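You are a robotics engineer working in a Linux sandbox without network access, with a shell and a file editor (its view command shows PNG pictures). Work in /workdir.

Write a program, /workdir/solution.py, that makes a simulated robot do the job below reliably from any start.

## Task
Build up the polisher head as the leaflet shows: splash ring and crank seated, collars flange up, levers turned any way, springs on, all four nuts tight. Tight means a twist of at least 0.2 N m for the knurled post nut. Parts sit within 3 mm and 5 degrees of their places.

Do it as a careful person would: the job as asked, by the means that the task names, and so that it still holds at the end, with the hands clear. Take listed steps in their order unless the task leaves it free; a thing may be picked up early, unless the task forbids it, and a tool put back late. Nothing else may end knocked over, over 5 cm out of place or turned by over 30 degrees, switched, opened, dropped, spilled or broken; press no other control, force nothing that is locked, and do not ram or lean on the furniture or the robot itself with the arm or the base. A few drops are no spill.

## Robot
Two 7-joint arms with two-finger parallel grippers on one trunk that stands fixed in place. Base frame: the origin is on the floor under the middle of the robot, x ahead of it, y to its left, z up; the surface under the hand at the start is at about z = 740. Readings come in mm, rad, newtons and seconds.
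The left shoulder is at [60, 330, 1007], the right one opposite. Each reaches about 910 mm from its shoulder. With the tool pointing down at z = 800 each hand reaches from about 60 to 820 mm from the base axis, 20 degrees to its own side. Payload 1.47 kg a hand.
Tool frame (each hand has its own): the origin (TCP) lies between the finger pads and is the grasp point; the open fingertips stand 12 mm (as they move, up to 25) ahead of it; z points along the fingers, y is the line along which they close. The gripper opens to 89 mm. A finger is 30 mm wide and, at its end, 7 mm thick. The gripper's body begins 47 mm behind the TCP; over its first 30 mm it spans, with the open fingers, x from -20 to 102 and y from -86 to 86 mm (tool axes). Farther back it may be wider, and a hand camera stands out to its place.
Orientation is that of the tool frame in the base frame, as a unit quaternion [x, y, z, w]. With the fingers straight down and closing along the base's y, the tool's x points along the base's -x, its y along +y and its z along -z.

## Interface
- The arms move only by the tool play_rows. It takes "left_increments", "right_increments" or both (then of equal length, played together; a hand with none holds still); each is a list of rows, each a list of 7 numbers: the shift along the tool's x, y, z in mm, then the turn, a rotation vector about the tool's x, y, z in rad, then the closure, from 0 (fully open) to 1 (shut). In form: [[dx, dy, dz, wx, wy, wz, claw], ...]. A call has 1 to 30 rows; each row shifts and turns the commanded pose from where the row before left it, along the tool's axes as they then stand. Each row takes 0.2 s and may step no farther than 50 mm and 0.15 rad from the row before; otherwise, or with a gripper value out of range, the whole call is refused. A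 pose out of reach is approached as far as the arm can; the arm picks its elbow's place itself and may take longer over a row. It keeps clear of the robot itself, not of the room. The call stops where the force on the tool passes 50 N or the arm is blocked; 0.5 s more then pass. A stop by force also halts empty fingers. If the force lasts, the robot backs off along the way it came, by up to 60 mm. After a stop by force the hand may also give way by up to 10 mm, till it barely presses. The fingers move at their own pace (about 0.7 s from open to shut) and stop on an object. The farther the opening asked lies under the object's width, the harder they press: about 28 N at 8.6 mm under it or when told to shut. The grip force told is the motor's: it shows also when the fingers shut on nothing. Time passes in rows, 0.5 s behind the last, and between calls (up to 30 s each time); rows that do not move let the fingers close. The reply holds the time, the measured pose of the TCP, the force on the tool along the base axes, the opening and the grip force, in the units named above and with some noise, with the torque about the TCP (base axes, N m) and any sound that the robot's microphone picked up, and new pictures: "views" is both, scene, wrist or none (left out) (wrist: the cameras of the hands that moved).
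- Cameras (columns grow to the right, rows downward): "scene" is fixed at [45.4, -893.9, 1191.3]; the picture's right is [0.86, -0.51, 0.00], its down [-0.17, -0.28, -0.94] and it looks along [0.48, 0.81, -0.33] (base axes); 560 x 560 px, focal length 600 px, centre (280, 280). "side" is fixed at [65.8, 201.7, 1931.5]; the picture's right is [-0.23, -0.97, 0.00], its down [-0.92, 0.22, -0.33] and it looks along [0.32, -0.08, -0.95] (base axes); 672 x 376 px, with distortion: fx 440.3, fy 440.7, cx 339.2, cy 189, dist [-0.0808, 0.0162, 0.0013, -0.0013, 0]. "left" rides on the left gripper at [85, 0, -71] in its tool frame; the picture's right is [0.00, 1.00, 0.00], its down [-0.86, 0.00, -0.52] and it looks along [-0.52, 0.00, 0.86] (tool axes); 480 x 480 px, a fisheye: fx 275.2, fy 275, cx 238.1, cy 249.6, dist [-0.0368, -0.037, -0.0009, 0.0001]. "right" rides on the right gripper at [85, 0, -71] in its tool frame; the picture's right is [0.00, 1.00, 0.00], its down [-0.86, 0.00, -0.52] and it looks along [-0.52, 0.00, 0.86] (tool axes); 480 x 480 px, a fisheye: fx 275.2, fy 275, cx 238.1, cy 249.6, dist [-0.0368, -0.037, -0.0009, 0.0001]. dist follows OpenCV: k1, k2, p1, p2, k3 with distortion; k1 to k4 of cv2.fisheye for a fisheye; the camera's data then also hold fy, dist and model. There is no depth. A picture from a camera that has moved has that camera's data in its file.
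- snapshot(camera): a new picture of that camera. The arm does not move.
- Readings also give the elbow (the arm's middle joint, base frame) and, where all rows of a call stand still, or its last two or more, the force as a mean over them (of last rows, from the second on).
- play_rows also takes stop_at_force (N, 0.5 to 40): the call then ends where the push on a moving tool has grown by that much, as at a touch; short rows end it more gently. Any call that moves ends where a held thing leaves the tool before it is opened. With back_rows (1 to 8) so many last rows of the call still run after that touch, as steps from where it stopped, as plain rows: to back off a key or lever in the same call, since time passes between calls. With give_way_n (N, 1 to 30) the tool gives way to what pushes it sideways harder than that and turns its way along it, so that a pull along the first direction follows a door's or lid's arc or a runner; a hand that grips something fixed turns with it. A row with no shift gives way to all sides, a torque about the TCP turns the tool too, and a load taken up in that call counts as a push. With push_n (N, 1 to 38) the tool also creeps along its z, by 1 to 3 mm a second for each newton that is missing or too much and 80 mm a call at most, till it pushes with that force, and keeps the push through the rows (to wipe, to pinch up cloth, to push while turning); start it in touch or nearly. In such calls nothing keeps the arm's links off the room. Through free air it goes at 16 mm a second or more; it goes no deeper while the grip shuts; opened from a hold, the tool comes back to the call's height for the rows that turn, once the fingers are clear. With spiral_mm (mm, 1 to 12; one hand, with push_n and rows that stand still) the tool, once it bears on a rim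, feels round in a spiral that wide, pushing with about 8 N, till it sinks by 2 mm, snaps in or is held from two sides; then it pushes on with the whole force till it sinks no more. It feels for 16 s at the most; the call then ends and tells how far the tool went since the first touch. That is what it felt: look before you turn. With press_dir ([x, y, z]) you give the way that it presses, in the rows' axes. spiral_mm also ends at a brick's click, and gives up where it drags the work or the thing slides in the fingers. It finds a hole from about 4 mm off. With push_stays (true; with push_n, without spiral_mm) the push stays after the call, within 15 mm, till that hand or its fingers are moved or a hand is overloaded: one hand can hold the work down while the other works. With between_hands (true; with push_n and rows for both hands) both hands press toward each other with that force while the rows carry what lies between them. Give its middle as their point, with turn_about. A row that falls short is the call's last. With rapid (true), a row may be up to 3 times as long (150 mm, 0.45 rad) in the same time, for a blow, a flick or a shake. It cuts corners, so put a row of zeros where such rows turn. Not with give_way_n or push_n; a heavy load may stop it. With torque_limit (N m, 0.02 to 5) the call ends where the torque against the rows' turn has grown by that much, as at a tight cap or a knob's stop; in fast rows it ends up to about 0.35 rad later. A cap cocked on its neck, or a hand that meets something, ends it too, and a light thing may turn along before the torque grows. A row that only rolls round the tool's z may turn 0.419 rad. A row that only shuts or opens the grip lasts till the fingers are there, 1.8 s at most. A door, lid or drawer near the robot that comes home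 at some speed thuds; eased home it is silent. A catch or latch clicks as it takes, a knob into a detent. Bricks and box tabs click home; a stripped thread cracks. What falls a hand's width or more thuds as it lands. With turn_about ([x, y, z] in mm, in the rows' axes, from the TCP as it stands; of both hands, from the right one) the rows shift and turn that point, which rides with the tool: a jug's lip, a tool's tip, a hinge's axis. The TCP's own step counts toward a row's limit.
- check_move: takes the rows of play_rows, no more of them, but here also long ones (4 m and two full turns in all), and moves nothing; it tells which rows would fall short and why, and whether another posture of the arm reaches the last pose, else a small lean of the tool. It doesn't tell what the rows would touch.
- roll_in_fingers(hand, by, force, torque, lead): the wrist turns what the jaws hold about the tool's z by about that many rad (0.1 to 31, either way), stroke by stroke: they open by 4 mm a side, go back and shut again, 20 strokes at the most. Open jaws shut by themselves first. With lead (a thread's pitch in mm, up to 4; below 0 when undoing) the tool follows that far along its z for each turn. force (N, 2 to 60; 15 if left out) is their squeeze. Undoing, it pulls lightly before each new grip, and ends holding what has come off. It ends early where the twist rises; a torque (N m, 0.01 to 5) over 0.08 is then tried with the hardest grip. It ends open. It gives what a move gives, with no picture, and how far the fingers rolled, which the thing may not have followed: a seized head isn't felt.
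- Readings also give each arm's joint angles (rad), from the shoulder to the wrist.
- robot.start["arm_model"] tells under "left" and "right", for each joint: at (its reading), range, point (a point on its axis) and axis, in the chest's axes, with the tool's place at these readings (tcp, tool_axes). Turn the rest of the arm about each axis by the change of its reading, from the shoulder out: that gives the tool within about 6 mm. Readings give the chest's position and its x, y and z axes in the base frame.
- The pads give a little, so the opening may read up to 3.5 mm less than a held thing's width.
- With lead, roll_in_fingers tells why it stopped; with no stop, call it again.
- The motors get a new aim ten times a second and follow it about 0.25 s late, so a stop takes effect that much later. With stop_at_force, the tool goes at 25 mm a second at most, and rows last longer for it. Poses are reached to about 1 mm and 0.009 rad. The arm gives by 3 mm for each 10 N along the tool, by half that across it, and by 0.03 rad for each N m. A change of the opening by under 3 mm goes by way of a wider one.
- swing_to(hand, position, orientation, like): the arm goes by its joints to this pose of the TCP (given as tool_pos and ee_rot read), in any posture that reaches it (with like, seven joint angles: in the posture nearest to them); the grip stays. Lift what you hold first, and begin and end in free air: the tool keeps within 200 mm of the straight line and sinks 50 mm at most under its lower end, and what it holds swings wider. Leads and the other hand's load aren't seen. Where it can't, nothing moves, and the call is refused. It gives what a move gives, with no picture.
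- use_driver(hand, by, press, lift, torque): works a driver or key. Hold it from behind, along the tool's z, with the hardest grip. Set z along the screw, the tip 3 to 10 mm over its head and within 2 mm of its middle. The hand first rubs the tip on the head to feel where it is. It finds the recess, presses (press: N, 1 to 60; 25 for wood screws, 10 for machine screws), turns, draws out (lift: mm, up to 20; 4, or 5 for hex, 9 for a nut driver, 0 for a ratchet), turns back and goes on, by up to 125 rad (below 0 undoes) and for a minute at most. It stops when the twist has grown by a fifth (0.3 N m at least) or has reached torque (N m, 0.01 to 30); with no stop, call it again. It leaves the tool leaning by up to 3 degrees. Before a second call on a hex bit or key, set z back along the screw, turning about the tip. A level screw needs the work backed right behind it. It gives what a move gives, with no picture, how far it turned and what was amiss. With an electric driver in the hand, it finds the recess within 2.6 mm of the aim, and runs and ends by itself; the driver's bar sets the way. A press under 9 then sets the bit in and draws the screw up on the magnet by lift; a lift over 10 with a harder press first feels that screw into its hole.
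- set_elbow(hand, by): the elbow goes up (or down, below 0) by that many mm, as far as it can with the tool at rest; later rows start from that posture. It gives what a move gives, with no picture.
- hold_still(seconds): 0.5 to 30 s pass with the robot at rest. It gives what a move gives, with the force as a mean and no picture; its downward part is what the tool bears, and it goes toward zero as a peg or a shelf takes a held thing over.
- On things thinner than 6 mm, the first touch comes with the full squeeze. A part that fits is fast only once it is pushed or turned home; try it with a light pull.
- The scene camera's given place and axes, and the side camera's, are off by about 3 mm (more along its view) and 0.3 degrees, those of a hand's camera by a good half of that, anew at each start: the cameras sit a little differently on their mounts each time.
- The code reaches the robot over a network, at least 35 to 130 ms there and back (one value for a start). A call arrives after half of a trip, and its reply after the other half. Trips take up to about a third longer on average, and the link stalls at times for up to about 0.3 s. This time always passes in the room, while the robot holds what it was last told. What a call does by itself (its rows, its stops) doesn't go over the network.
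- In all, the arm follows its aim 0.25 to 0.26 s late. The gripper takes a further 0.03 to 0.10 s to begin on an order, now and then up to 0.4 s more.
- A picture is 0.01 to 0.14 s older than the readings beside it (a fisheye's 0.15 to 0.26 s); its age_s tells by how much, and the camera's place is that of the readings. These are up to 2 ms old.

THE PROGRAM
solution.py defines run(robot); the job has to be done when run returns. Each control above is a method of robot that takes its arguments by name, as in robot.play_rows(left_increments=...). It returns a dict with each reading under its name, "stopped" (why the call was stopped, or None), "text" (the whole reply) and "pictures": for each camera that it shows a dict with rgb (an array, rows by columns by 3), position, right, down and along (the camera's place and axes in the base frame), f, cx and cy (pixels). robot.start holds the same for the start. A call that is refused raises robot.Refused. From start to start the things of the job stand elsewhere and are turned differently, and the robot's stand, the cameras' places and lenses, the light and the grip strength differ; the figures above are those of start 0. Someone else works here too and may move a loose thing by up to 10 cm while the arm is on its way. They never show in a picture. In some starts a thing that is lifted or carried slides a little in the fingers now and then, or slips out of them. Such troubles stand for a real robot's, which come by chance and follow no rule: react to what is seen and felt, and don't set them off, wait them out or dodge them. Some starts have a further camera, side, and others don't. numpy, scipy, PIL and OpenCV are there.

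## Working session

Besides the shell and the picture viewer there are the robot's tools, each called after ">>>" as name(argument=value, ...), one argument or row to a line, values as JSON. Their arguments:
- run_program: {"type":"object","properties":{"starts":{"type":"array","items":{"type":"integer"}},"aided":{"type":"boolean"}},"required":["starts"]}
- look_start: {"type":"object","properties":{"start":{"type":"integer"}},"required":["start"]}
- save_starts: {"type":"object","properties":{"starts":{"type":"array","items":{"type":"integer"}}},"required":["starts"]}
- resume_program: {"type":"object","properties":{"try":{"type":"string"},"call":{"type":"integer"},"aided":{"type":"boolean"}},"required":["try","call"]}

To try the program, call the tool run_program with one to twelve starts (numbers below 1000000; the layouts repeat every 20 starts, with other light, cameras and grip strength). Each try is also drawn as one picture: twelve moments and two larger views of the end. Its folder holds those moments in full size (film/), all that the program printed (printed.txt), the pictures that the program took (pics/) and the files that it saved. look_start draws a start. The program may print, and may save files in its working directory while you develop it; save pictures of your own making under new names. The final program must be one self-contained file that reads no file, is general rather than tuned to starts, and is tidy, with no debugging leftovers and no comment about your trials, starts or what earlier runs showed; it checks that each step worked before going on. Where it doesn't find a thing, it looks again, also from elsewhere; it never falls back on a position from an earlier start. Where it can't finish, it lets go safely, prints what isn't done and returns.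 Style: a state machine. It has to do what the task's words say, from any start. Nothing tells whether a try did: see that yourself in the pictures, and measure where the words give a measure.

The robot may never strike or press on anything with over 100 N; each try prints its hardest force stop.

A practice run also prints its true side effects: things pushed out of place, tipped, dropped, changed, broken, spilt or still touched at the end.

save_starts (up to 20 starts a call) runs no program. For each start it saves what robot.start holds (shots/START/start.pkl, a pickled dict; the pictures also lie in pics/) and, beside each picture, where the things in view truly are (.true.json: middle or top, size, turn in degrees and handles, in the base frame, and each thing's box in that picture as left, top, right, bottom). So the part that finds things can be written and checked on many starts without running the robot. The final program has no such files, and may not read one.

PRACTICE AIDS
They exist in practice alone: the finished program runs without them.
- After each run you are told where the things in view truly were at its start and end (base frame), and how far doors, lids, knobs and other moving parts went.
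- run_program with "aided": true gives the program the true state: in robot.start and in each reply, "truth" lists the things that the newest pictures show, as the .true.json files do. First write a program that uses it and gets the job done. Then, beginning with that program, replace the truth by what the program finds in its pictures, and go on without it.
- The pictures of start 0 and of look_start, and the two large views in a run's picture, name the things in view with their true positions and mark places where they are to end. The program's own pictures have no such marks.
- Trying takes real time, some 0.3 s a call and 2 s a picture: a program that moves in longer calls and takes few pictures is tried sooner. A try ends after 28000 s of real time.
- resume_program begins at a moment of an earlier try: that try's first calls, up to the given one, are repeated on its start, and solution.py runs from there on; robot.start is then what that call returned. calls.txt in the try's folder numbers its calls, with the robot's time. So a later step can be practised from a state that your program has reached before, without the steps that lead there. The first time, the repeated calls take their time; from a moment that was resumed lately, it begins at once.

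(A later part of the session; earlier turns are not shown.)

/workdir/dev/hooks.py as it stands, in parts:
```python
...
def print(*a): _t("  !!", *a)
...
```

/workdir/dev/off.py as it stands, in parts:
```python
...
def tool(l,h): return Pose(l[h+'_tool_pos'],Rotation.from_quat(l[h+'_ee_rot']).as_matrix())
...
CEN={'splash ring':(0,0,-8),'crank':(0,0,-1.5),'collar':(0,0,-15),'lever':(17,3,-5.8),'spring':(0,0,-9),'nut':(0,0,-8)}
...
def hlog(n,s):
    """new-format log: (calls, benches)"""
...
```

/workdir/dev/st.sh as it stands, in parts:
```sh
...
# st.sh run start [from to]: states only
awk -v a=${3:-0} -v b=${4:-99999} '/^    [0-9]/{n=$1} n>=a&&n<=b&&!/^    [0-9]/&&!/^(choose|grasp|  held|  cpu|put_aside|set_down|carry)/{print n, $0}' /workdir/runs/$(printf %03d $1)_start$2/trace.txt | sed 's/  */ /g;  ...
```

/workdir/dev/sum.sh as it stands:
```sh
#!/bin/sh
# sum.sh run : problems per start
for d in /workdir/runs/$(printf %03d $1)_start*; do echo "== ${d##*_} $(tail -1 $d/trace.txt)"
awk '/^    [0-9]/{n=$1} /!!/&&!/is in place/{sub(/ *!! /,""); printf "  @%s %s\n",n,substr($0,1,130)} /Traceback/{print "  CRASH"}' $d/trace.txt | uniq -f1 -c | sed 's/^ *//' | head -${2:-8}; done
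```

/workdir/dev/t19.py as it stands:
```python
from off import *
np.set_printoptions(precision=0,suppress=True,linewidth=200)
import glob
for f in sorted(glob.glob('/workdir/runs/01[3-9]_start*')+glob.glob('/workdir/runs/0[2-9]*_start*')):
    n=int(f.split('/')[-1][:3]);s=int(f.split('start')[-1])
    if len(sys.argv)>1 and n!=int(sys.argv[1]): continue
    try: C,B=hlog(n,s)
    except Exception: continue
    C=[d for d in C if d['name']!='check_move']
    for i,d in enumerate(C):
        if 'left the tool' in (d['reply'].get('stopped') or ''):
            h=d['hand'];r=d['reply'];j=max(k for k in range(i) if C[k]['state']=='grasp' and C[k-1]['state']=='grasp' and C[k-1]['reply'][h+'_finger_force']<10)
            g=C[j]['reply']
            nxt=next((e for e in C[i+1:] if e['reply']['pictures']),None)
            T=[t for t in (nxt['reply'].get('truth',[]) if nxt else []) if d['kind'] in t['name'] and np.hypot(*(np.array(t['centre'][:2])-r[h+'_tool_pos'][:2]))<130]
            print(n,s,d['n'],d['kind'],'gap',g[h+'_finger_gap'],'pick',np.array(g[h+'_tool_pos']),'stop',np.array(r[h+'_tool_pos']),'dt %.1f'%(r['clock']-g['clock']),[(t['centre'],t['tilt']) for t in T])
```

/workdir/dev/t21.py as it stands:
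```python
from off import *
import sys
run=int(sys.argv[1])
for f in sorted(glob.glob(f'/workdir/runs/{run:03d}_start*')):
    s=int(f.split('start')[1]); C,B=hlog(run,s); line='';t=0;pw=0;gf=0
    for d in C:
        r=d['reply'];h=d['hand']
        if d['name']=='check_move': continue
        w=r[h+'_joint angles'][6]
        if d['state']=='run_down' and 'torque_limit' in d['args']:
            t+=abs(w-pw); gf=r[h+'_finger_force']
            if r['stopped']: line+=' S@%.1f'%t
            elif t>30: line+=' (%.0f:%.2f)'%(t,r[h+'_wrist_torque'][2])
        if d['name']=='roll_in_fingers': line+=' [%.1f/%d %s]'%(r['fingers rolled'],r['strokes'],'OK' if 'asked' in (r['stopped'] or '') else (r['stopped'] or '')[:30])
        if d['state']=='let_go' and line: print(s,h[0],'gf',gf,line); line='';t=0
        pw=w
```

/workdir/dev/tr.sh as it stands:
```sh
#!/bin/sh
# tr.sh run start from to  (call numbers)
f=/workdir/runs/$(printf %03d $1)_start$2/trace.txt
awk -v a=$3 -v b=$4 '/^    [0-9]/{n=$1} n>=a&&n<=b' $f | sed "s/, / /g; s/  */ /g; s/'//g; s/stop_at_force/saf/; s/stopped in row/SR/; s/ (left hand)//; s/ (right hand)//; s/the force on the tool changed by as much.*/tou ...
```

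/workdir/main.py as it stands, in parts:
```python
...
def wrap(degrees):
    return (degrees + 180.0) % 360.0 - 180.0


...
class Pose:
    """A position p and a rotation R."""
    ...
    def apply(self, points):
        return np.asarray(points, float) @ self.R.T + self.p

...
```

>>> run_program(
  starts=[11,16,10,15,1,3,9,14],
  aided=true,
)

```text
start 11: the program ran to its end; ended at 702 s after 388 calls; force stops 0; side effects: none; picture: runs/021_start11/film.png
truly, at the start (base frame, mm): splash ring middle [533.0, 322.0, 748.0], turned 101.0 degrees; orbit crank middle [546.0, 535.0, 753.0], turned -160.0 degrees; post collar middle [381.0, 395.0, 755.0], turned 27.0 degrees; loose clamp lever middle [399.0, -255.0, 751.0], turned -13.0 degrees; pressure spring middle [603.0, -85.0, 749.0], turned 92.0 degrees; post collar middle [375.0, 494.0, 755.0], turned 10.0 degrees; loose clamp lever middle [539.0, -234.0, 763.0], turned 175.0 degrees; pressure spring middle [296.0, -151.0, 749.0], turned -173.0 degrees; post collar middle [470.0, 527.0, 755.0], turned -91.0 degrees; loose clamp lever middle [491.0, -443.0, 751.0], turned -75.0 degrees; pressure spring middle [474.0, -76.0, 749.0], turned 178.0 degrees; post collar middle [295.0, 241.0, 755.0], turned -33.0 degrees; loose clamp lever middle [679.0, -347.0, 751.0], turned -141.0 degrees; pressure spring middle [287.0, 21.0, 749.0], turned -12.0 degrees; knurled post nut middle [421.0, -433.0, 748.0], turned -18.0 degrees; knurled post nut middle [392.0, -312.0, 748.0], turned -115.0 degrees
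truly, at the end (base frame, mm): splash ring middle [533.0, 322.0, 748.0], turned 101.0 degrees; orbit crank middle [546.0, 535.0, 753.0], turned -160.0 degrees; post collar middle [566.0, -25.0, 801.0], turned -20.0 degrees; loose clamp lever middle [399.0, -255.0, 751.0], turned -13.0 degrees; pressure spring middle [378.0, -25.0, 844.0], turned 101.0 degrees; post collar middle [378.0, -25.0, 801.0], turned -70.0 degrees; loose clamp lever middle [553.0, -15.0, 828.0], turned 130.0 degrees; pressure spring middle [296.0, -151.0, 749.0], turned -173.0 degrees; post collar middle [470.0, 527.0, 755.0], turned -91.0 degrees; loose clamp lever middle [491.0, -443.0, 751.0], turned -75.0 degrees; pressure spring middle [474.0, -76.0, 749.0], turned 178.0 degrees; post collar middle [295.0, 241.0, 755.0], turned -33.0 degrees; loose clamp lever middle [387.0, -11.0, 828.0], turned 43.0 degrees; pressure spring middle [566.0, -25.0, 844.0], turned -46.0 degrees; knurled post nut middle [421.0, -433.0, 748.0], turned -18.0 degrees; knurled post nut middle [566.0, -25.0, 861.0], turned -114.0 degrees

start 16: the program ran to its end; ended at 753 s after 418 calls; force stops 0; side effects: none; picture: runs/021_start16/film.png
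truly, at the start (base frame, mm): splash ring middle [602.0, 266.0, 748.0], turned -91.0 degrees; orbit crank middle [677.0, 430.0, 753.0], turned -102.0 degrees; post collar middle [448.0, 267.0, 755.0], turned -40.0 degrees; loose clamp lever middle [356.0, -231.0, 751.0], turned -162.0 degrees; pressure spring middle [299.0, 29.0, 749.0], turned -180.0 degrees; post collar middle [308.0, -45.0, 755.0], turned 153.0 degrees; loose clamp lever middle [658.0, -268.0, 751.0], turned -120.0 degrees; pressure spring middle [647.0, -109.0, 749.0], turned 2.0 degrees; post collar middle [334.0, 194.0, 755.0], turned 113.0 degrees; loose clamp lever middle [466.0, -156.0, 751.0], turned 44.0 degrees; pressure spring middle [424.0, -468.0, 749.0], turned -27.0 degrees; post collar middle [536.0, 397.0, 755.0], turned -89.0 degrees; loose clamp lever middle [563.0, -488.0, 751.0], turned 131.0 degrees; pressure spring middle [327.0, -406.0, 749.0], turned -79.0 degrees; knurled post nut middle [349.0, -338.0, 748.0], turned -153.0 degrees; knurled post nut middle [289.0, -149.0, 748.0], turned 159.0 degrees
truly, at the end (base frame, mm): splash ring middle [602.0, 266.0, 748.0], turned -91.0 degrees; orbit crank middle [677.0, 430.0, 753.0], turned -102.0 degrees; post collar middle [566.0, -75.0, 801.0], turned -71.0 degrees; loose clamp lever middle [356.0, -231.0, 751.0], turned -162.0 degrees; pressure spring middle [299.0, 29.0, 749.0], turned -180.0 degrees; post collar middle [308.0, -45.0, 755.0], turned 153.0 degrees; loose clamp lever middle [552.0, -65.0, 828.0], turned 131.0 degrees; pressure spring middle [566.0, -75.0, 844.0], turned -5.0 degrees; post collar middle [334.0, 194.0, 755.0], turned 113.0 degrees; loose clamp lever middle [466.0, -156.0, 751.0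], turned 44.0 degrees; pressure spring middle [424.0, -468.0, 749.0], turned -27.0 degrees; post collar middle [377.0, -74.0, 801.0], turned -151.0 degrees; loose clamp lever middle [383.0, -59.0, 828.0], turned 57.0 degrees; pressure spring middle [377.0, -75.0, 844.0], turned -14.0 degrees; knurled post nut middle [566.0, -75.0, 861.0], turned -151.0 degrees; knurled post nut middle [289.0, -149.0, 748.0], turned 159.0 degrees

start 10: the program ran to its end; ended at 831 s after 446 calls; force stops 0; side effects: none; picture: runs/021_start10/film.png
truly, at the start (base frame, mm): splash ring middle [496.0, 218.0, 748.0], turned -101.0 degrees; orbit crank middle [303.0, 302.0, 753.0], turned -98.0 degrees; post collar middle [262.0, 112.0, 755.0], turned -45.0 degrees; loose clamp lever middle [566.0, -456.0, 751.0], turned -27.0 degrees; pressure spring middle [587.0, -85.0, 749.0], turned -142.0 degrees; post collar middle [268.0, -32.0, 755.0], turned -114.0 degrees; loose clamp lever middle [410.0, -276.0, 754.0], turned -126.0 degrees; pressure spring middle [581.0, -300.0, 749.0], turned 115.0 degrees; post collar middle [251.0, 212.0, 755.0], turned 74.0 degrees; loose clamp lever middle [500.0, -190.0, 760.0], turned -173.0 degrees; pressure spring middle [513.0, -302.0, 749.0], turned 15.0 degrees; post collar middle [605.0, 420.0, 755.0], turned 129.0 degrees; loose clamp lever middle [258.0, -486.0, 751.0], turned -91.0 degrees; pressure spring middle [371.0, -477.0, 749.0], turned -101.0 degrees; knurled post nut middle [430.0, -383.0, 748.0], turned -14.0 degrees; knurled post nut middle [309.0, -239.0, 748.0], turned 56.0 degrees
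truly, at the end (base frame, mm): splash ring middle [496.0, 218.0, 748.0], turned -101.0 degrees; orbit crank middle [303.0, 302.0, 753.0], turned -98.0 degrees; post collar middle [262.0, 112.0, 755.0], turned -45.0 degrees; loose clamp lever middle [502.0, -116.0, 828.0], turned 135.0 degrees; pressure spring middle [587.0, -85.0, 749.0], turned -142.0 degrees; post collar middle [328.0, -124.0, 801.0], turned -108.0 degrees; loose clamp lever middle [390.0, -271.0, 751.0], turned -167.0 degrees; pressure spring middle [327.0, -125.0, 844.0], turned 143.0 degrees; post collar middle [251.0, 212.0, 755.0], turned 74.0 degrees; loose clamp lever middle [500.0, -190.0, 760.0], turned -173.0 degrees; pressure spring middle [377.0, -336.0, 749.0], turned 13.0 degrees; post collar middle [516.0, -125.0, 801.0], turned 87.0 degrees; loose clamp lever middle [342.0, -117.0, 828.0], turned 13.0 degrees; pressure spring middle [516.0, -124.0, 844.0], turned -61.0 degrees; knurled post nut middle [516.0, -124.0, 861.0], turned -15.0 degrees; knurled post nut middle [309.0, -239.0, 748.0], turned 56.0 degrees

start 15: the program ran to its end; ended at 810 s after 413 calls; force stops 0; side effects: none; picture: runs/021_start15/film.png
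truly, at the start (base frame, mm): splash ring middle [453.0, 218.0, 748.0], turned -98.0 degrees; orbit crank middle [547.0, 488.0, 753.0], turned -26.0 degrees; post collar middle [496.0, 377.0, 755.0], turned 120.0 degrees; loose clamp lever middle [592.0, -282.0, 751.0], turned -139.0 degrees; pressure spring middle [530.0, -190.0, 749.0], turned 61.0 degrees; post collar middle [329.0, 362.0, 755.0], turned 118.0 degrees; loose clamp lever middle [488.0, -342.0, 763.0], turned -50.0 degrees; pressure spring middle [312.0, -299.0, 749.0], turned -56.0 degrees; post collar middle [291.0, 187.0, 755.0], turned 107.0 degrees; loose clamp lever middle [322.0, -456.0, 751.0], turned -81.0 degrees; pressure spring middle [257.0, -339.0, 749.0], turned 36.0 degrees; post collar middle [383.0, 419.0, 755.0], turned 91.0 degrees; loose clamp lever middle [483.0, -492.0, 754.0], turned -28.0 degrees; pressure spring middle [250.0, -432.0, 749.0], turned 83.0 degrees; knurled post nut middle [268.0, -218.0, 748.0], turned -14.0 degrees; knurled post nut middle [423.0, -432.0, 748.0], turned -94.0 degrees
truly, at the end (base frame, mm): splash ring middle [453.0, 218.0, 748.0], turned -98.0 degrees; orbit crank middle [547.0, 488.0, 753.0], turned -26.0 degrees; post collar middle [328.0, -124.0, 801.0], turned 70.0 degrees; loose clamp lever middle [337.0, -110.0, 828.0], turned 44.0 degrees; pressure spring middle [516.0, -124.0, 844.0], turned 72.0 degrees; post collar middle [516.0, -124.0, 801.0], turned 71.0 degrees; loose clamp lever middle [501.0, -117.0, 828.0], turned 140.0 degrees; pressure spring middle [312.0, -299.0, 749.0], turned -56.0 degrees; post collar middle [291.0, 187.0, 755.0], turned 107.0 degrees; loose clamp lever middle [322.0, -456.0, 751.0],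 turned -81.0 degrees; pressure spring middle [328.0, -125.0, 844.0], turned 46.0 degrees; post collar middle [383.0, 419.0, 755.0], turned 91.0 degrees; loose clamp lever middle [483.0, -492.0, 754.0], turned -28.0 degrees; pressure spring middle [250.0, -432.0, 749.0], turned 83.0 degrees; knurled post nut middle [268.0, -218.0, 748.0], turned -14.0 degrees; knurled post nut middle [516.0, -124.0, 861.0], turned -79.0 degrees

start 1: the program ran to its end; ended at 1364 s after 551 calls; force stops 0; side effects: none; picture: runs/021_start1/film.png
truly, at the start (base frame, mm): splash ring middle [590.0, 277.0, 748.0], turned -92.0 degrees; orbit crank middle [418.0, 444.0, 753.0], turned 144.0 degrees; post collar middle [402.0, 341.0, 755.0], turned -157.0 degrees; loose clamp lever middle [691.0, -248.0, 751.0], turned 25.0 degrees; pressure spring middle [369.0, -219.0, 749.0], turned 88.0 degrees; post collar middle [597.0, 475.0, 755.0], turned 34.0 degrees; loose clamp lever middle [352.0, -36.0, 751.0], turned -81.0 degrees; pressure spring middle [354.0, -117.0, 749.0], turned 60.0 degrees; post collar middle [372.0, 219.0, 755.0], turned -5.0 degrees; loose clamp lever middle [486.0, -414.0, 751.0], turned 21.0 degrees; pressure spring middle [681.0, -28.0, 749.0], turned 16.0 degrees; post collar middle [464.0, 267.0, 755.0], turned -85.0 degrees; loose clamp lever middle [498.0, -311.0, 751.0], turned 155.0 degrees; pressure spring middle [453.0, -235.0, 749.0], turned -108.0 degrees; knurled post nut middle [375.0, -411.0, 748.0], turned 61.0 degrees; knurled post nut middle [368.0, 90.0, 748.0], turned -79.0 degrees
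truly, at the end (base frame, mm): splash ring middle [522.0, 21.0, 794.0], turned -121.0 degrees; orbit crank middle [522.0, 20.0, 805.0], turned -88.0 degrees; post collar middle [616.0, -74.0, 801.0], turned 158.0 degrees; loose clamp lever middle [442.0, 106.0, 828.0], turned -41.0 degrees; pressure spring middle [427.0, 114.0, 844.0], turned 117.0 degrees; post collar middle [428.0, 114.0, 801.0], turned -4.0 degrees; loose clamp lever middle [602.0, -66.0, 828.0], turned 135.0 degrees; pressure spring middle [616.0, 115.0, 844.0], turned 90.0 degrees; post collar middle [428.0, -74.0, 801.0], turned -21.0 degrees; loose clamp lever middle [607.0, 101.0, 828.0], turned -137.0 degrees; pressure spring middle [428.0, -75.0, 844.0], turned 29.0 degrees; post collar middle [616.0, 114.0, 801.0], turned -100.0 degrees; loose clamp lever middle [433.0, -59.0, 828.0], turned 59.0 degrees; pressure spring middle [617.0, -74.0, 844.0], turned -93.0 degrees; knurled post nut middle [428.0, -74.0, 861.0], turned 81.0 degrees; knurled post nut middle [616.0, 114.0, 861.0], turned -106.0 degrees

start 3: the program ran to its end; ended at 1258 s after 519 calls; force stops 0; side effects: none; picture: runs/021_start3/film.png
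truly, at the start (base frame, mm): splash ring middle [543.0, 270.0, 748.0], turned -171.0 degrees; orbit crank middle [391.0, 274.0, 753.0], turned -88.0 degrees; post collar middle [291.0, 380.0, 755.0], turned 169.0 degrees; loose clamp lever middle [375.0, -185.0, 751.0], turned 177.0 degrees; pressure spring middle [395.0, -379.0, 749.0], turned 98.0 degrees; post collar middle [313.0, 214.0, 755.0], turned -160.0 degrees; loose clamp lever middle [317.0, -413.0, 751.0], turned -30.0 degrees; pressure spring middle [653.0, -150.0, 749.0], turned -95.0 degrees; post collar middle [576.0, 484.0, 755.0], turned -29.0 degrees; loose clamp lever middle [515.0, -319.0, 763.0], turned 4.0 degrees; pressure spring middle [749.0, -391.0, 749.0], turned 20.0 degrees; post collar middle [492.0, 499.0, 755.0], turned 6.0 degrees; loose clamp lever middle [389.0, -566.0, 751.0], turned -90.0 degrees; pressure spring middle [480.0, -479.0, 749.0], turned 21.0 degrees; knurled post nut middle [575.0, -204.0, 748.0], turned 138.0 degrees; knurled post nut middle [621.0, -272.0, 748.0], turned -165.0 degrees
truly, at the end (base frame, mm): splash ring middle [472.0, -30.0, 794.0], turned 142.0 degrees; orbit crank middle [472.0, -30.0, 805.0], turned -89.0 degrees; post collar middle [566.0, 64.0, 801.0], turned 128.0 degrees; loose clamp lever middle [387.0, -111.0, 828.0], turned 43.0 degrees; pressure spring middle [567.0, 64.0, 844.0], turned 141.0 degrees; post collar middle [378.0, -124.0, 801.0], turned 165.0 degrees; loose clamp lever middle [552.0, -116.0, 828.0], turned 134.0 degrees; pressure spring middle [566.0, -125.0, 844.0], turned -99.0 degrees; post collar middle [566.0, -125.0, 801.0], turned -83.0 degrees; loose clamp lever middle [561.0, 48.0, 828.0], turned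 -120.0 degrees; pressure spring middle [377.0, -124.0, 844.0], turned 63.0 degrees; post collar middle [378.0, 64.0, 801.0], turned -47.0 degrees; loose clamp lever middle [391.0, 55.0, 828.0], turned -47.0 degrees; pressure spring middle [378.0, 64.0, 844.0], turned 95.0 degrees; knurled post nut middle [378.0, -124.0, 861.0], turned 112.0 degrees; knurled post nut middle [566.0, -124.0, 861.0], turned -178.0 degrees

start 9: the program ran to its end; ended at 1025 s after 473 calls; force stops 0; side effects: none; picture: runs/021_start9/film.png
truly, at the start (base frame, mm): splash ring middle [573.0, 252.0, 748.0], turned -80.0 degrees; orbit crank middle [417.0, 427.0, 753.0], turned -29.0 degrees; post collar middle [420.0, -202.0, 755.0], turned -47.0 degrees; loose clamp lever middle [466.0, -336.0, 751.0], turned 45.0 degrees; pressure spring middle [340.0, -288.0, 749.0], turned -98.0 degrees; post collar middle [290.0, -48.0, 755.0], turned -92.0 degrees; loose clamp lever middle [420.0, -471.0, 751.0], turned 122.0 degrees; pressure spring middle [696.0, -317.0, 749.0], turned -35.0 degrees; post collar middle [333.0, 407.0, 755.0], turned 60.0 degrees; loose clamp lever middle [737.0, -442.0, 751.0], turned -115.0 degrees; pressure spring middle [304.0, -430.0, 749.0], turned -41.0 degrees; post collar middle [368.0, 188.0, 755.0], turned -128.0 degrees; loose clamp lever middle [652.0, -437.0, 751.0], turned 85.0 degrees; pressure spring middle [359.0, -213.0, 749.0], turned 100.0 degrees; knurled post nut middle [666.0, -152.0, 748.0], turned -154.0 degrees; knurled post nut middle [417.0, -570.0, 748.0], turned 27.0 degrees
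truly, at the end (base frame, mm): splash ring middle [473.0, -30.0, 794.0], turned -125.0 degrees; orbit crank middle [472.0, -30.0, 805.0], turned -90.0 degrees; post collar middle [378.0, 65.0, 801.0], turned -31.0 degrees; loose clamp lever middle [557.0, 51.0, 828.0], turned -136.0 degrees; pressure spring middle [377.0, -124.0, 844.0], turned -66.0 degrees; post collar middle [378.0, -124.0, 801.0], turned -109.0 degrees; loose clamp lever middle [386.0, -110.0, 828.0], turned 46.0 degrees; pressure spring middle [566.0, -124.0, 844.0], turned -21.0 degrees; post collar middle [566.0, 64.0, 801.0], turned 16.0 degrees; loose clamp lever middle [553.0, -115.0, 828.0], turned 134.0 degrees; pressure spring middle [566.0, 65.0, 844.0], turned 11.0 degrees; post collar middle [566.0, -124.0, 801.0], turned -142.0 degrees; loose clamp lever middle [392.0, 55.0, 828.0], turned -45.0 degrees; pressure spring middle [377.0, 64.0, 844.0], turned 131.0 degrees; knurled post nut middle [566.0, -124.0, 861.0], turned -177.0 degrees; knurled post nut middle [378.0, 64.0, 861.0], turned 90.0 degrees

start 14: the program ran to its end; ended at 1031 s after 463 calls; force stops 0; side effects: none; picture: runs/021_start14/film.png
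truly, at the start (base frame, mm): splash ring middle [555.0, 313.0, 748.0], turned -96.0 degrees; orbit crank middle [669.0, 488.0, 753.0], turned -112.0 degrees; post collar middle [367.0, 229.0, 755.0], turned -13.0 degrees; loose clamp lever middle [656.0, -98.0, 751.0], turned -23.0 degrees; pressure spring middle [332.0, 32.0, 749.0], turned -68.0 degrees; post collar middle [393.0, 469.0, 755.0], turned 132.0 degrees; loose clamp lever middle [478.0, -116.0, 751.0], turned -173.0 degrees; pressure spring middle [367.0, -110.0, 749.0], turned 20.0 degrees; post collar middle [480.0, 496.0, 755.0], turned -145.0 degrees; loose clamp lever middle [699.0, -193.0, 751.0], turned 113.0 degrees; pressure spring middle [454.0, -345.0, 749.0], turned -115.0 degrees; post collar middle [552.0, 608.0, 755.0], turned -97.0 degrees; loose clamp lever middle [673.0, -355.0, 751.0], turned -149.0 degrees; pressure spring middle [416.0, -213.0, 749.0], turned -44.0 degrees; knurled post nut middle [347.0, -56.0, 748.0], turned -16.0 degrees; knurled post nut middle [351.0, 112.0, 748.0], turned 16.0 degrees
truly, at the end (base frame, mm): splash ring middle [522.0, 70.0, 794.0], turned -124.0 degrees; orbit crank middle [522.0, 70.0, 805.0], turned -89.0 degrees; post collar middle [428.0, 164.0, 801.0], turned -28.0 degrees; loose clamp lever middle [602.0, -15.0, 828.0], turned 134.0 degrees; pressure spring middle [616.0, 165.0, 844.0], turned -37.0 degrees; post collar middle [616.0, 164.0, 801.0], turned 102.0 degrees; loose clamp lever middle [607.0, 150.0, 828.0], turned -135.0 degrees; pressure spring middle [428.0, -25.0, 844.0], turned 20.0 degrees; post collar middle [616.0, -24.0, 801.0], turned 174.0 degrees; loose clamp lever middle [433.0, -9.0, 828.0], turned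 59.0 degrees; pressure spring middle [617.0, -24.0, 844.0], turned -84.0 degrees; post collar middle [428.0, -24.0, 801.0], turned -171.0 degrees; loose clamp lever middle [441.0, 155.0, 828.0], turned -45.0 degrees; pressure spring middle [427.0, 164.0, 844.0], turned -7.0 degrees; knurled post nut middle [428.0, 164.0, 861.0], turned -10.0 degrees; knurled post nut middle [616.0, 164.0, 861.0], turned 5.0 degrees
```

```bash
cd /workdir; for s in 11 16 10; do echo == $s; grep -E '!! (steps|held|limits|rif|end)' runs/021_start$s/trace.txt | sed 's/  !! //; s/, 861.0//g; s/\.0)/)/g; s/\[\]//g; s/the twist at the wrist rose to the torque asked for/OK/' | cut -c1-330; done
```

```text
== 11
steps 19.6 0.12(-102) 0.04 0.13 0.20(-106) 0.14 0.11 0.04(-107) 0.20 0.22 0.11(-107) 0.07 0.03 0.20(-108) 0.14 0.13 0.04(-108) 0.17 0.21 0.14(-109) 0.04 0.03 0.17(-109)
held 0.15 0.13 0.10 0.13 0.12 0.12
limits 0.03 0.20:S@0.08,-0.07(-109) 0.23:S@0.02,-0.16(-109) 0.26:S@0.01,-0.03(-110) 0.29:S@0.01,0.01(-110) 0.32:-@0.45,0.16(-110) 0.36:-@0.45,0.03(-111) 0.40:-@0.45,0.07(-112)
limits 0.1 0.20:S@0.23,0.00(-112) 0.23:-@0.46,0.20(-112) 0.26:S@0.03,0.00(-112) 0.29:-@0.47,0.19(-113) 0.32:-@0.47,0.09(-113) 0.36:-@0.47,-0.09(-113) 0.40:-@0.47,0.00(-113)
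rif 0.22 OK 0.192 2
rif 0.26 None 1.501 2
rif 0.3 None 1.501 3
end (-114)
steps 19.8 0.00 0.22 0.27 0.19 0.12 0.02 0.22 0.22 0.14 0.05 0.08 0.22 0.17 0.05 0.05 0.20 0.17 0.14 0.07 0.09 0.27 0.14
held 0.09 -0.01 0.07 0.09 0.00 0.07
limits 0.03 0.20:S@0.36,-0.14 0.23:S@0.02,-0.08 0.26:S@0.01,-0.08 0.29:S@0.01,-0.06 0.32:-@0.47,0.15 0.36:-@0.47,0.04 0.40:-@0.48,0.04
limits 0.1 0.20:S@0.43,-0.01 0.23:S@0.01,0.02 0.26:-@0.49,0.18 0.29:S@0.03,0.11 0.32:-@0.49,0.22 0.36:-@0.49,0.11 0.40:-@0.50,0.03
rif 0.22 OK 0.384 2
rif 0.26 None 1.501 2
rif 0.3 None 1.501 2
end 
== 16
steps 20.5 0.23(-138) 0.18 0.09 0.09(-140) 0.09 0.21 0.17(-142) 0.12 0.04 0.26(-142) 0.20 0.20 0.07(-145) 0.03 0.29 0.25(-146) 0.11 0.05 0.15(-146) 0.25 0.23 0.11(-146)
held 0.14 0.11 0.10 0.10 0.04 0.02
limits 0.03 0.20:S@0.20,-0.09(-147) 0.23:S@0.01,-0.15(-147) 0.26:S@0.01,-0.05(-147) 0.29:S@0.01,-0.02(-147) 0.32:-@0.45,0.05(-147) 0.36:S@0.06,-0.05(-148) 0.40:-@0.45,0.09(-148)
limits 0.1 0.20:S@0.29,-0.13(-148) 0.23:S@0.02,-0.06(-149) 0.26:S@0.01,0.00(-149) 0.29:S@0.02,-0.02(-149) 0.32:-@0.47,0.12(-149) 0.36:-@0.46,0.06(-149) 0.40:-@0.47,0.06(-149)
rif 0.22 OK 0.297 2
rif 0.26 None 1.501 2
rif 0.3 OK 1.344 4
end (-151)
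steps 21.1 0.14 0.14 0.08 0.17 0.16 0.28 0.16 0.16 0.07 0.12 0.32 0.14 0.10 0.03 0.25 0.25 0.15 0.14 0.11 0.23 0.13 0.11
held 0.05 0.03 -0.06 0.01 -0.04 -0.05
limits 0.03 0.20:S@0.17,-0.12 0.23:S@0.02,-0.21 0.26:S@0.02,-0.18 0.29:S@0.02,-0.03 0.32:-@0.47,0.18 0.36:S@0.07,0.02 0.40:-@0.47,0.18
limits 0.1 0.20:S@0.27,-0.16 0.23:S@0.02,-0.02 0.26:S@0.03,0.00 0.29:S@0.01,-0.05 0.32:-@0.49,0.20 0.36:-@0.50,0.15 0.40:-@0.48,0.03
rif 0.22 OK 0.035 2
rif 0.26 OK 0.297 2
rif 0.3 OK 0.297 2
end 
== 10
steps 27.8 0.10(0) 0.24 0.23 0.19(-7) 0.10 0.04 0.29(-8) 0.26 0.18 0.09(-8) 0.15 0.30 0.18(-9) 0.09 -0.02 0.30(-10) 0.22 0.15 0.12(-10) 0.14 0.29 0.27(-11)
held 0.25 0.18 0.02 -0.05 0.14 -0.12
limits 0.03 0.20:S@0.02,-0.09(-11) 0.23:S@0.39,-0.06(-11) 0.26:S@0.01,-0.03(-11) 0.29:S@0.02,-0.02(-12) 0.32:-@0.46,0.17(-12) 0.36:S@0.06,0.00(-13) 0.40:-@0.47,0.21(-13)
limits 0.1 0.20:S@0.03,-0.07(-13) 0.23:S@0.44,-0.14(-13) 0.26:S@0.01,-0.03(-14) 0.29:-@0.48,0.27(-14) 0.32:S@0.04,0.02(-14) 0.36:-@0.48,0.18(-14) 0.40:-@0.49,0.15(-14)
rif 0.22 OK 0.017 2
rif 0.26 OK 0.017 2
rif 0.3 OK 0.017 2
end (-15)
steps 27.6 0.02 0.08 0.14 0.24 0.34 0.25 0.21 0.07 0.13 0.32 0.20 0.15 -0.01 0.26 0.21 0.17 0.08 0.17 0.25 0.21 0.13 0.00
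held -0.13 -0.21 0.00 0.01 -0.04 -0.06
limits 0.03 0.20:S@0.04,-0.22 0.23:S@0.02,-0.17 0.26:S@0.02,-0.12 0.29:S@0.03,-0.03 0.32:S@0.01,0.02 0.36:S@0.01,0.03 0.40:-@0.45,0.19
limits 0.1 0.20:S@0.18,-0.06 0.23:S@0.01,0.01 0.26:S@0.01,0.00 0.29:S@0.02,0.06 0.32:S@0.04,-0.05 0.36:-@0.46,0.31 0.40:-@0.48,0.34
rif 0.22 OK 0.035 2
rif 0.26 OK 0.192 2
rif 0.3 OK 0.017 2
end 
```

```bash
cd /workdir && sh dev/sum.sh 21 40 | grep -v -E '@[0-9]+ (steps|held|limits|rif|end)'; python dev/t19.py 21
```

```text
== start1 real 2317 cpu 47 mem 172
1   @89 seat: the crank does not go into its place
1   @551 the polisher head is built up
== start10 real 1511 cpu 43 mem 211
1   @71 grasp: the fingers met something on the way to a lever
1   @446 the polisher head is built up
== start11 real 1340 cpu 22 mem 208
1   @388 the polisher head is built up
== start14 real 1890 cpu 36 mem 173
1   @463 the polisher head is built up
== start15 real 1462 cpu 23 mem 210
1   @413 the polisher head is built up
== start16 real 1351 cpu 23 mem 172
1   @418 the polisher head is built up
== start3 real 2337 cpu 49 mem 209
1   @519 the polisher head is built up
== start9 real 1993 cpu 36 mem 171
1   @473 the polisher head is built up
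```

```bash
cd /workdir/dev && python t21.py 21 | cut -c1-110; sh tr.sh 21 1 60 112 170 | grep -v '^choose'
```

```text
1 r gf 24.9  (32:0.02) S@35.7 [1.5/4 OK]
1 r gf 25.2  (32:0.03) S@36.2 [0.4/2 OK]
1 r gf 24.8  (31:0.03) (36:0.05) S@38.2 [3.0/2 ] [0.0/2 OK]
1 l gf 25.3  (31:-0.01) S@35.7 [3.0/3 ] [0.0/2 OK]
10 r gf 28.0  (33:0.07) S@37.5 [0.0/2 OK] [0.0/2 OK] [0.0/2 OK]
10 r gf 27.9  (34:0.01) S@35.3 [0.0/2 OK] [0.2/2 OK] [0.0/2 OK]
11 r gf 20.0  (31:0.03) S@35.7 [0.2/2 OK] [1.5/2 ] [1.5/3 ]
11 r gf 19.6  (31:0.01) (36:0.01) S@37.8 [0.4/2 OK] [1.5/2 ] [1.5/2 ]
14 l gf 28.0  (33:0.02) S@35.6 [0.2/2 OK]
14 r gf 27.5  (33:0.05) S@36.1 [0.0/2 OK]
14 r gf 28.2  (30:-0.01) (35:0.03) S@37.8 [1.0/4 OK]
14 l gf 27.9  (30:0.00) (35:-0.04) S@38.0 [0.0/2 OK]
15 r gf 22.1  (33:0.03) S@37.2 [0.0/2 OK] [1.5/3 ] [1.5/3 ]
15 l gf 22.0  (35:0.04) S@36.7 [1.0/2 OK] [0.0/2 OK] [0.0/2 OK]
16 r gf 20.9  (34:-0.02) S@36.0 [0.3/2 OK] [1.5/2 ] [1.3/4 OK]
16 r gf 20.9  (34:0.02) S@35.2 [0.0/2 OK] [0.3/2 OK] [0.3/2 OK]
3 r gf 25.9  (32:-0.05) S@35.8 [3.0/2 ] [3.0/2 ] [3.0/5 ] [0.0/2 OK]
3 r gf 25.5  (34:-0.06) S@36.4 [3.0/5 ] [3.0/5 ] [0.2/2 OK]
3 r gf 26.3  (34:0.00) S@37.3 [3.0/2 ] [3.0/2 ] [0.0/2 OK]
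3 l gf 25.7  (34:0.04) S@36.3 [3.0/2 ] [0.3/2 OK]
9 r gf 27.6  (34:0.01) S@36.3 [0.0/2 OK]
9 r gf 27.8  (32:0.01) S@36.1 [0.0/2 OK]
9 r gf 27.8  (32:0.03) S@35.9 [1.0/2 OK]
9 l gf 27.8  (33:0.02) S@36.5 [0.0/2 OK]
 60 185s l n2 [522.5 20.5 841.1] F [-0.3 0.5 -2.5] Tz 0.02 g 55.6 j1 0.4 j-2.2 
 61 188s l n10 {saf: 6.0} [522.9 20.5 828.3] F [-0.4 0.9 -2.6] Tz 0.0 g 55.6 j1 0.4 j-2.2 SR 8: touch
 62 205s l n2 {push_n: 9 spiral_mm: 2.5} [525.7 20.2 825.8] F [0.5 2.1 5.8] Tz -0.03 g 55.6 j1 0.3 j-2.2 
 63 208s l n12 {push_n: 8 torque_limit: 0.15} [525.6 19.7 825.7] F [2.4 0.6 4.9] Tz 0.04 g 55.6 j1 0.3 j-2.3 
 64 211s l n12 {push_n: 8 torque_limit: 0.15} [525.6 20.3 825.8] F [0.0 2.7 6.1] Tz -0.01 g 55.6 j1 0.4 j-2.1 
 65 214s l n12 {push_n: 8 torque_limit: 0.15} [525.6 20.1 825.7] F [3.2 2.5 5.1] Tz 0.0 g 55.6 j1 0.3 j-2.2 
 66 221s l n2 {push_n: 9 spiral_mm: 3.7} [524.7 11.9 828.3] F [4.6 -0.9 3.7] Tz -0.04 g 55.2 j1 0.3 j-2.2 
 67 224s l n12 {push_n: 8 torque_limit: 0.15} [522.8 12.4 828.2] F [1.5 0.1 6.5] Tz 0.03 g 55.2 j1 0.3 j-2.3 
 68 227s l n12 {push_n: 8 torque_limit: 0.15} [522.2 12.4 827.1] F [0.1 0.1 4.7] Tz -0.04 g 55.2 j1 0.4 j-2.0 
 69 230s l n12 {push_n: 8 torque_limit: 0.15} [521.2 12.3 827.1] F [-0.7 1.3 3.9] Tz 0.05 g 55.2 j1 0.3 j-2.2 
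 70 247s l n2 {push_n: 9 spiral_mm: 4.9} [517.9 7.5 827.0] F [1.8 -1.3 4.3] Tz -0.02 g 55.0 j1 0.3 j-2.2 
 71 250s l n12 {push_n: 8 torque_limit: 0.15} [515.5 8.3 826.9] F [-1.2 -0.5 4.1] Tz 0.02 g 55.0 j1 0.3 j-2.3 
 72 253s l n12 {push_n: 8 torque_limit: 0.15} [517.7 8.2 827.2] F [1.5 0.2 4.3] Tz -0.07 g 55.0 j1 0.4 j-2.0 
 73 256s l n12 {push_n: 8 torque_limit: 0.15} [515.3 8.8 827.0] F [-3.0 2.1 5.1] Tz 0.07 g 55.0 j1 0.3 j-2.1 
 74 257s l n4 [515.5 9.2 838.3] F [0.9 -0.3 -3.3] Tz -0.05 g 55.0 j1 0.3 j-2.2 
carry 257s crank [514.1 422.6 755. ] tilt 0 yaw -75 f1.0
 75 258s l n3 [522.7 20.4 839.4] F [0.3 -0.3 -2.8] Tz 0.03 g 55.0 j1 0.3 j-2.2 PIC 
 held [0.5 0.1 9.1] d [ 0.5 0.1 -3.5] [ 1. 2.3 19.6]
seat 258s crank [514.1 422.6 755. ] tilt 0 yaw -75 f1.0
 76 259s l n2 [523.0 20.7 839.4] F [0.6 0.1 -3.8] Tz -0.02 g 55.0 j1 0.3 j-2.0 
 77 261s l n10 {saf: 6.0} [523.6 19.9 826.7] F [-0.1 0.4 -2.5] Tz 0.0 g 55.0 j1 0.3 j-2.0 SR 7: touch
 78 279s l n2 {push_n: 9 spiral_mm: 2.5} [528.5 27.2 826.5] F [1.4 0.6 3.8] Tz 0.04 g 55.0 j1 0.3 j-2.0 
 79 282s l n12 {push_n: 8 torque_limit: 0.15} [527.8 26.8 826.6] F [1.1 1.8 5.1] Tz 0.01 g 55.0 j1 0.3 j-2.1 
 80 285s l n12 {push_n: 8 torque_limit: 0.15} [526.8 27.0 826.6] F [0.3 -0.4 5.3] Tz -0.01 g 55.0 j1 0.3 j-2.0 
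 81 288s l n12 {push_n: 8 torque_limit: 0.15} [527.1 27.0 826.5] F [0.6 0.5 4.6] Tz -0.04 g 55.0 j1 0.3 j-2.0 
 82 304s l n2 {push_n: 9 spiral_mm: 3.7} [528.1 26.6 826.4] F [-1.9 2.3 6.9] Tz 0.0 g 55.0 j1 0.3 j-2.0 
 83 307s l n12 {push_n: 8 torque_limit: 0.15} [529.3 25.9 826.5] F [1.9 1.0 4.1] Tz 0.04 g 55.0 j1 0.3 j-2.2 
 84 310s l n12 {push_n: 8 torque_limit: 0.15} [527.9 26.5 826.6] F [-0.5 0.5 4.3] Tz 0.02 g 55.0 j1 0.3 j-1.9 
 85 313s l n12 {push_n: 8 torque_limit: 0.15} [529.0 25.6 826.5] F [-1.4 1.4 6.2] Tz 0.01 g 55.0 j1 0.3 j-2.0 
 86 330s l n2 {push_n: 9 spiral_mm: 4.9} [531.2 20.9 826.0] F [2.5 0.8 4.7] Tz -0.01 g 55.0 j1 0.3 j-2.0 
 87 333s l n12 {push_n: 8 torque_limit: 0.15} [529.9 19.8 826.5] F [2.8 0.0 3.8] Tz 0.01 g 55.0 j1 0.2 j-2.2 
 88 336s l n12 {push_n: 8 torque_limit: 0.15} [529.6 20.6 826.3] F [1.2 0.9 3.3] Tz -0.03 g 55.0 j1 0.3 j-1.8 
 89 339s l n12 {push_n: 8 torque_limit: 0.15} [529.4 19.6 826.3] F [-0.6 0.6 6.1] Tz -0.02 g 55.0 j1 0.3 j-2.0 
 !! seat: the crank does not go into its place
recover 339s crank [514.1 422.6 755. ] tilt 0 yaw -75 f1.0
 90 340s l n3 [529.4 19.5 826.3] F [-0.5 1.5 4.7] Tz -0.03 g 55.0 j1 0.3 j-2.0 
 91 341s l n3 [528.6 20.2 846.8] F [-0.7 -0.6 -3.1] Tz 0.0 g 55.0 j1 0.3 j-2.0 
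put_aside 341s crank [514.1 422.6 755. ] tilt 0 yaw -75 f1.0
carry 341s crank [514.1 422.6 755. ] tilt 0 yaw -75 f1.0
 92 348s l n30 [512.8 330.4 849.0] F [0.7 0.4 -3.8] Tz -0.01 g 55.0 j1 0.2 j0.9 
 93 351s l n13 [508.6 418.6 807.9] F [0.2 -0.7 -3.4] Tz 0.03 g 55.0 j1 0.1 j1.7 PIC 
 held [0.5 0.2 9. ] d [ 0.5 0.2 -3.6] [ 1.2 6.4 24. ]
set_down 351s crank [514.1 422.6 755. ] tilt 0 yaw -75 f1.0
 94 354s l n8 {saf: 6.0} [509.0 418.6 770.1] F [0.8 -0.7 -3.0] Tz -0.02 g 55.0 j1 0.1 j1.7 
 95 355s l n5 {saf: 3.0} [508.6 418.6 766.9] F [-0.8 -0.5 -3.5] Tz 0.03 g 55.0 j1 0.1 j1.7 SR 4: touch
 96 356s l n1 [508.7 418.6 767.0] F [-0.2 -0.4 -0.9] Tz -0.02 g 68.7 j1 0.1 j1.7 
 97 358s l n6 [507.8 419.8 802.1] F [0.1 0.7 -0.5] Tz -0.01 g 68.7 j1 0.1 j1.7 
inspect 358s crank [508.8 418.8 755. ] tilt 0 yaw -85 f1.5
 98 360s l n8 [552.7 458.7 905.9] F [-0.1 0.8 -1.1] Tz 0.0 g 88.8 j1 0.1 j2.0 PIC 
 99 362s l n5 [462.8 378.4 904.0] F [-0.1 0.4 -1.1] Tz -0.03 g 88.8 j1 0.2 j2.2 PIC 
approach 362s crank [510. 417.8 755. ] tilt 0 yaw -127 f1.5
 101 366s l n15 [510.2 418.6 801.3] F [0.0 -0.2 -0.5] Tz -0.04 g 68.5 j1 0.1 j0.6 PIC 
 plan left seat [522.3 21.1 807. ] tilt 0 open 69.0 square True
grasp 366s crank [510.7 417.9 755. ] tilt 0 yaw -122 f1.5
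 102 367s l n2 [512.2 418.2 801.4] F [-0.6 -0.2 -0.1] Tz 0.02 g 68.5 j1 0.1 j0.7 
 103 369s l n7 {saf: 6.0} [510.1 416.6 767.4] F [0.8 0.8 -0.1] Tz -0.02 g 68.5 j1 0.1 j0.7 
 104 370s l n1 [510.0 416.8 767.7] F [0.8 0.0 0.0] Tz 0.01 g 55.6 j1 0.1 j0.7 
 105 372s l n4 [510.5 417.5 789.2] F [0.4 0.7 -2.7] Tz -0.01 g 55.6 j1 0.1 j0.7 
carry 372s crank [510.7 417.9 755. ] tilt 0 yaw -122 f1.5
 106 378s l n30 [522.2 72.6 852.1] F [0.5 0.4 -2.7] Tz 0.0 g 55.6 j1 0.3 j-2.0 
 107 381s l n8 [524.1 21.1 843.9] F [-0.8 -0.1 -3.4] Tz 0.0 g 55.6 j1 0.3 j-2.4 PIC 
 held [ 1.3 0. 12.7] d [1.3 0. 0.1] [-0.1 -0.1 -3.7]
seat 381s crank [510.7 417.9 755. ] tilt 0 yaw -122 f1.5
 108 382s l n2 [524.2 21.0 844.2] F [-0.2 -0.5 -3.8] Tz -0.02 g 55.6 j1 0.3 j-2.5 
 109 383s l n2 [523.0 21.3 843.9] F [-0.8 -0.1 -2.6] Tz -0.01 g 55.6 j1 0.3 j-2.5 
 110 384s l n2 [523.1 21.3 843.9] F [-0.4 -0.8 -2.7] Tz 0.02 g 55.6 j1 0.3 j-2.5 
 111 385s l n2 [524.1 21.1 843.1] F [-0.1 -0.2 -2.8] Tz -0.01 g 55.6 j1 0.3 j-2.5 
 112 387s l n10 {saf: 6.0} [524.1 20.4 829.0] F [0.4 0.7 -3.4] Tz 0.01 g 55.6 j1 0.3 j-2.5 SR 8: touch
```

```bash
cd /workdir/dev && cat > t23.py <<'E'
from off import *
import sys
for run in map(int,sys.argv[1:]):
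  for f in sorted(glob.glob(f'/workdir/runs/{run:03d}_start*')):
    s=int(f.split('start')[1]); C,B=hlog(run,s); out=''
    C=[d for d in C if d['kind']=='crank' and d['name']!='check_move']
    for d,e in zip(C,C[1:]):
        r=d['reply'];h=d['hand']
        T=[t for t in r.get('truth',[]) if 'crank' in t['name']]
        if T and d['reply']['pictures'] and d['state'] in('approach','carry'):
            t=T[0]
            p=Pose(*e['part']) if d['state']=='approach' else tool(r,h)@Pose(*e['held'])
            c=p.apply(CEN['crank'])
            out+=' %s%d[%.1f %.1f y%.0f t%d]'%(d['state'][0],d['n'],*(c-t['centre'])[:2],wrap(p.yaw-t['yaw']),t['tilt'])
        if d['state']=='seat' and 'spiral_mm' in d['args']: out+=' S%.0f'%r[h+'_tool_pos'][2]
        if d['state']=='seat' and 'torque_limit' in d['args']: out+=' w'
        if d['state']=='seat' and 'stop_at_force' in d['args']: out+=' F%.0f'%r[h+'_tool_pos'][2]
    if out: print(run,s,out)
E
python t23.py 20 21
```

```text
20 1  a28[0.8 1.8 y90 t0] c34[-1.5 0.3 y91 t0] F820
20 10  a33[-0.1 -0.4 y89 t0] c38[0.9 -0.1 y88 t0] F820
20 11  a29[1.1 -0.4 y89 t0] c35[1.2 0.6 y91 t0] F819
20 13  a29[-0.1 0.4 y90 t0] c35[0.3 -0.4 y90 t1] F822
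20 15  a29[-0.3 -0.4 y92 t0] c34[0.2 0.0 y90 t0] F821
20 16  a28[-0.4 0.1 y92 t0] c33[-0.7 0.5 y90 t0] F827 S818
20 17  a29[-0.3 -0.9 y90 t0] c34[-0.0 0.3 y86 t0] F830 S821
20 19  a44[-0.4 -0.5 y90 t0] c49[-0.8 -0.4 y91 t0] F821
20 2  a36[0.3 -0.1 y91 t0] c41[0.2 -0.0 y88 t0] F825 S818
20 3  a52[-1.3 -1.1 y89 t0] c57[-1.2 0.3 y89 t0] F828 S819
20 8  a32[-0.0 0.2 y93 t0] c37[0.3 -0.4 y90 t0] F820
21 1  a29[-33.7 17.7 y113 t0] a31[-0.0 0.9 y146 t0] a33[0.1 1.6 y139 t0] c39[-1.0 0.4 y133 t0] F829 S828 w w w S828 w w w S828 w w w c58[-1.9 0.3 y128 t2] F828 S826 w w w S828 w w w S827 w w w c75[-1.5 -0.5 y126 t1] F827 S826 w w w S826 w w w S826 w w w c93[-1.2 1.9 y121 t4] a101[0.7 0.9 y85 t0] c107[-1.2 -0.0 y88 t0] F829 S821
21 14  a28[-0.3 0.2 y90 t0] c34[-0.6 0.0 y89 t0] F819
21 3  a31[-0.8 -1.0 y88 t0] c36[-1.3 -0.3 y88 t0] F828 S821
21 9  a30[-0.6 -0.1 y91 t0] c35[-0.3 -0.6 y89 t0] F828 S820
```

```bash
cd /workdir/dev && sh tr.sh 21 1 24 40 150; cat vi.py; python vi.py 21 1 26 27 29 31 33 39 58 75
```

```text
 24 60s l n1 [607.2 21.3 816.7] F [0.4 -0.1 0.1] Tz 0.0 g 21.1 j1 0.6 j2.0 
 25 62s l n5 [607.7 22.3 846.9] F [0.5 -0.1 0.0] Tz -0.04 g 21.1 j1 0.6 j2.0 PIC 
 !! the splash ring is in place
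choose 62s 
inspect 62s crank [418.5 444.6 755. ] tilt 0 yaw -130 f0.0
 26 66s l n19 [377.7 400.3 904.1] F [0.5 -0.1 0.0] Tz 0.0 g 88.9 j1 0.2 j2.3 PIC 
 27 68s l n6 [459.1 488.9 904.8] F [0.4 -0.1 0.4] Tz 0.01 g 88.9 j1 0.2 j2.1 PIC 
approach 68s crank [418.5 444.8 755. ] tilt 0 yaw -140 f0.0
 29 74s l n18 [418.6 444.3 801.9] F [-0.5 -0.2 0.3] Tz 0.0 g 68.6 j1 0.3 j0.4 PIC 
 plan left seat [522.3 21.1 807. ] tilt 0 open 69.0 square True
approach 74s crank [474.3 440.7 755. ] tilt 0 yaw -101 f0.5
 31 77s l n13 [473.9 440.5 800.3] F [0.3 -0.8 -0.6] Tz 0.03 g 68.6 j1 0.3 j1.0 PIC 
 plan left seat [522.3 21.1 807. ] tilt 0 open 69.0 square True
approach 77s crank [514. 421.9 755. ] tilt 0 yaw -68 f1.0
 33 81s l n13 [514.4 420.8 801.7] F [0.4 -0.4 -0.1] Tz 0.04 g 68.6 j1 0.3 j1.6 PIC 
 plan left seat [522.3 21.1 807. ] tilt 0 open 69.0 square True
grasp 81s crank [514.1 422.6 755. ] tilt 0 yaw -75 f1.0
 34 82s l n2 [514.2 423.2 801.7] F [-0.2 0.0 0.3] Tz 0.0 g 68.6 j1 0.3 j1.5 
 35 84s l n7 {saf: 6.0} [514.7 422.3 767.2] F [-0.1 0.2 -0.5] Tz 0.0 g 68.6 j1 0.3 j1.4 
 36 86s l n1 [514.7 422.3 767.2] F [-0.5 -0.3 0.3] Tz 0.01 g 55.6 j1 0.3 j1.4 
 37 87s l n4 [514.4 422.3 789.1] F [0.3 0.4 -2.0] Tz -0.01 g 55.6 j1 0.3 j1.4 
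carry 87s crank [514.1 422.6 755. ] tilt 0 yaw -75 f1.0
 38 94s l n30 [520.8 130.5 848.7] F [-0.3 0.0 -3.4] Tz -0.01 g 55.6 j1 0.4 j-1.4 
 39 97s l n14 [523.5 21.3 840.3] F [-0.2 -0.7 -3.2] Tz 0.01 g 55.6 j1 0.4 j-2.5 PIC 
 held [ 0.5 0. 12.2] d [ 0.5 0. -0.4] [0.3 0.2 5.8]
seat 97s crank [514.1 422.6 755. ] tilt 0 yaw -75 f1.0
 40 98s l n2 [522.4 21.8 840.4] F [-0.3 -0.6 -2.6] Tz 0.0 g 55.6 j1 0.4 j-2.4 
from off import *
# vi.py run start n1 n2 ... : crops round the part at the pictures at/after these calls
n,s=int(sys.argv[1]),int(sys.argv[2]);C,B=hlog(n,s);P=pics(C);ims=[]
for k in map(int,sys.argv[3:]):
    d=next(d for d in P if d['n']>=k);v=hview(d);p=Part(KN[d['kind']],v.tool@Pose(*d['held']) if d['held'] else Pose(*d['part']))
    T=[t for t in d['reply'].get('truth',[]) if d['kind'] in t['name']];t=T and min(T,key=lambda t:np.linalg.norm(t['centre']-p.pose.p))
    print(d['n'],d['state'],p.pose.apply(CEN[d['kind']]),round(p.pose.tilt),t and (t['centre'],t['tilt'],t['size']))
    ims.append(crop(v,p,130,1.85,str(d['n'])))
save('a.png',grid(ims,4))
26 inspect [418.54 444.6  753.5 ] 0 ([418.0, 444.0, 753.0], 0, [56.0, 56.0, 27.0])
27 inspect [418.54 444.6  753.5 ] 0 ([418.0, 444.0, 753.0], 0, [56.0, 56.0, 27.0])
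29 approach [418.48 444.77 753.5 ] 0 ([508.0, 423.0, 753.0], 0, [56.0, 56.0, 27.0])
31 approach [474.34 440.72 753.5 ] 0 ([514.0, 421.0, 753.0], 0, [56.0, 56.0, 27.0])
33 approach [513.96 421.88 753.5 ] 0 ([514.0, 421.0, 753.0], 0, [56.0, 56.0, 27.0])
39 carry [523.01  21.37 826.6 ] 0 ([524.0, 21.0, 827.0], 0, [56.0, 56.0, 27.0])
58 carry [522.16  21.05 827.  ] 0 ([524.0, 21.0, 827.0], 2, [56.0, 56.0, 27.0])
75 carry [522.52  20.72 827.29] 0 ([524.0, 21.0, 828.0], 1, [56.0, 56.0, 27.0])
```

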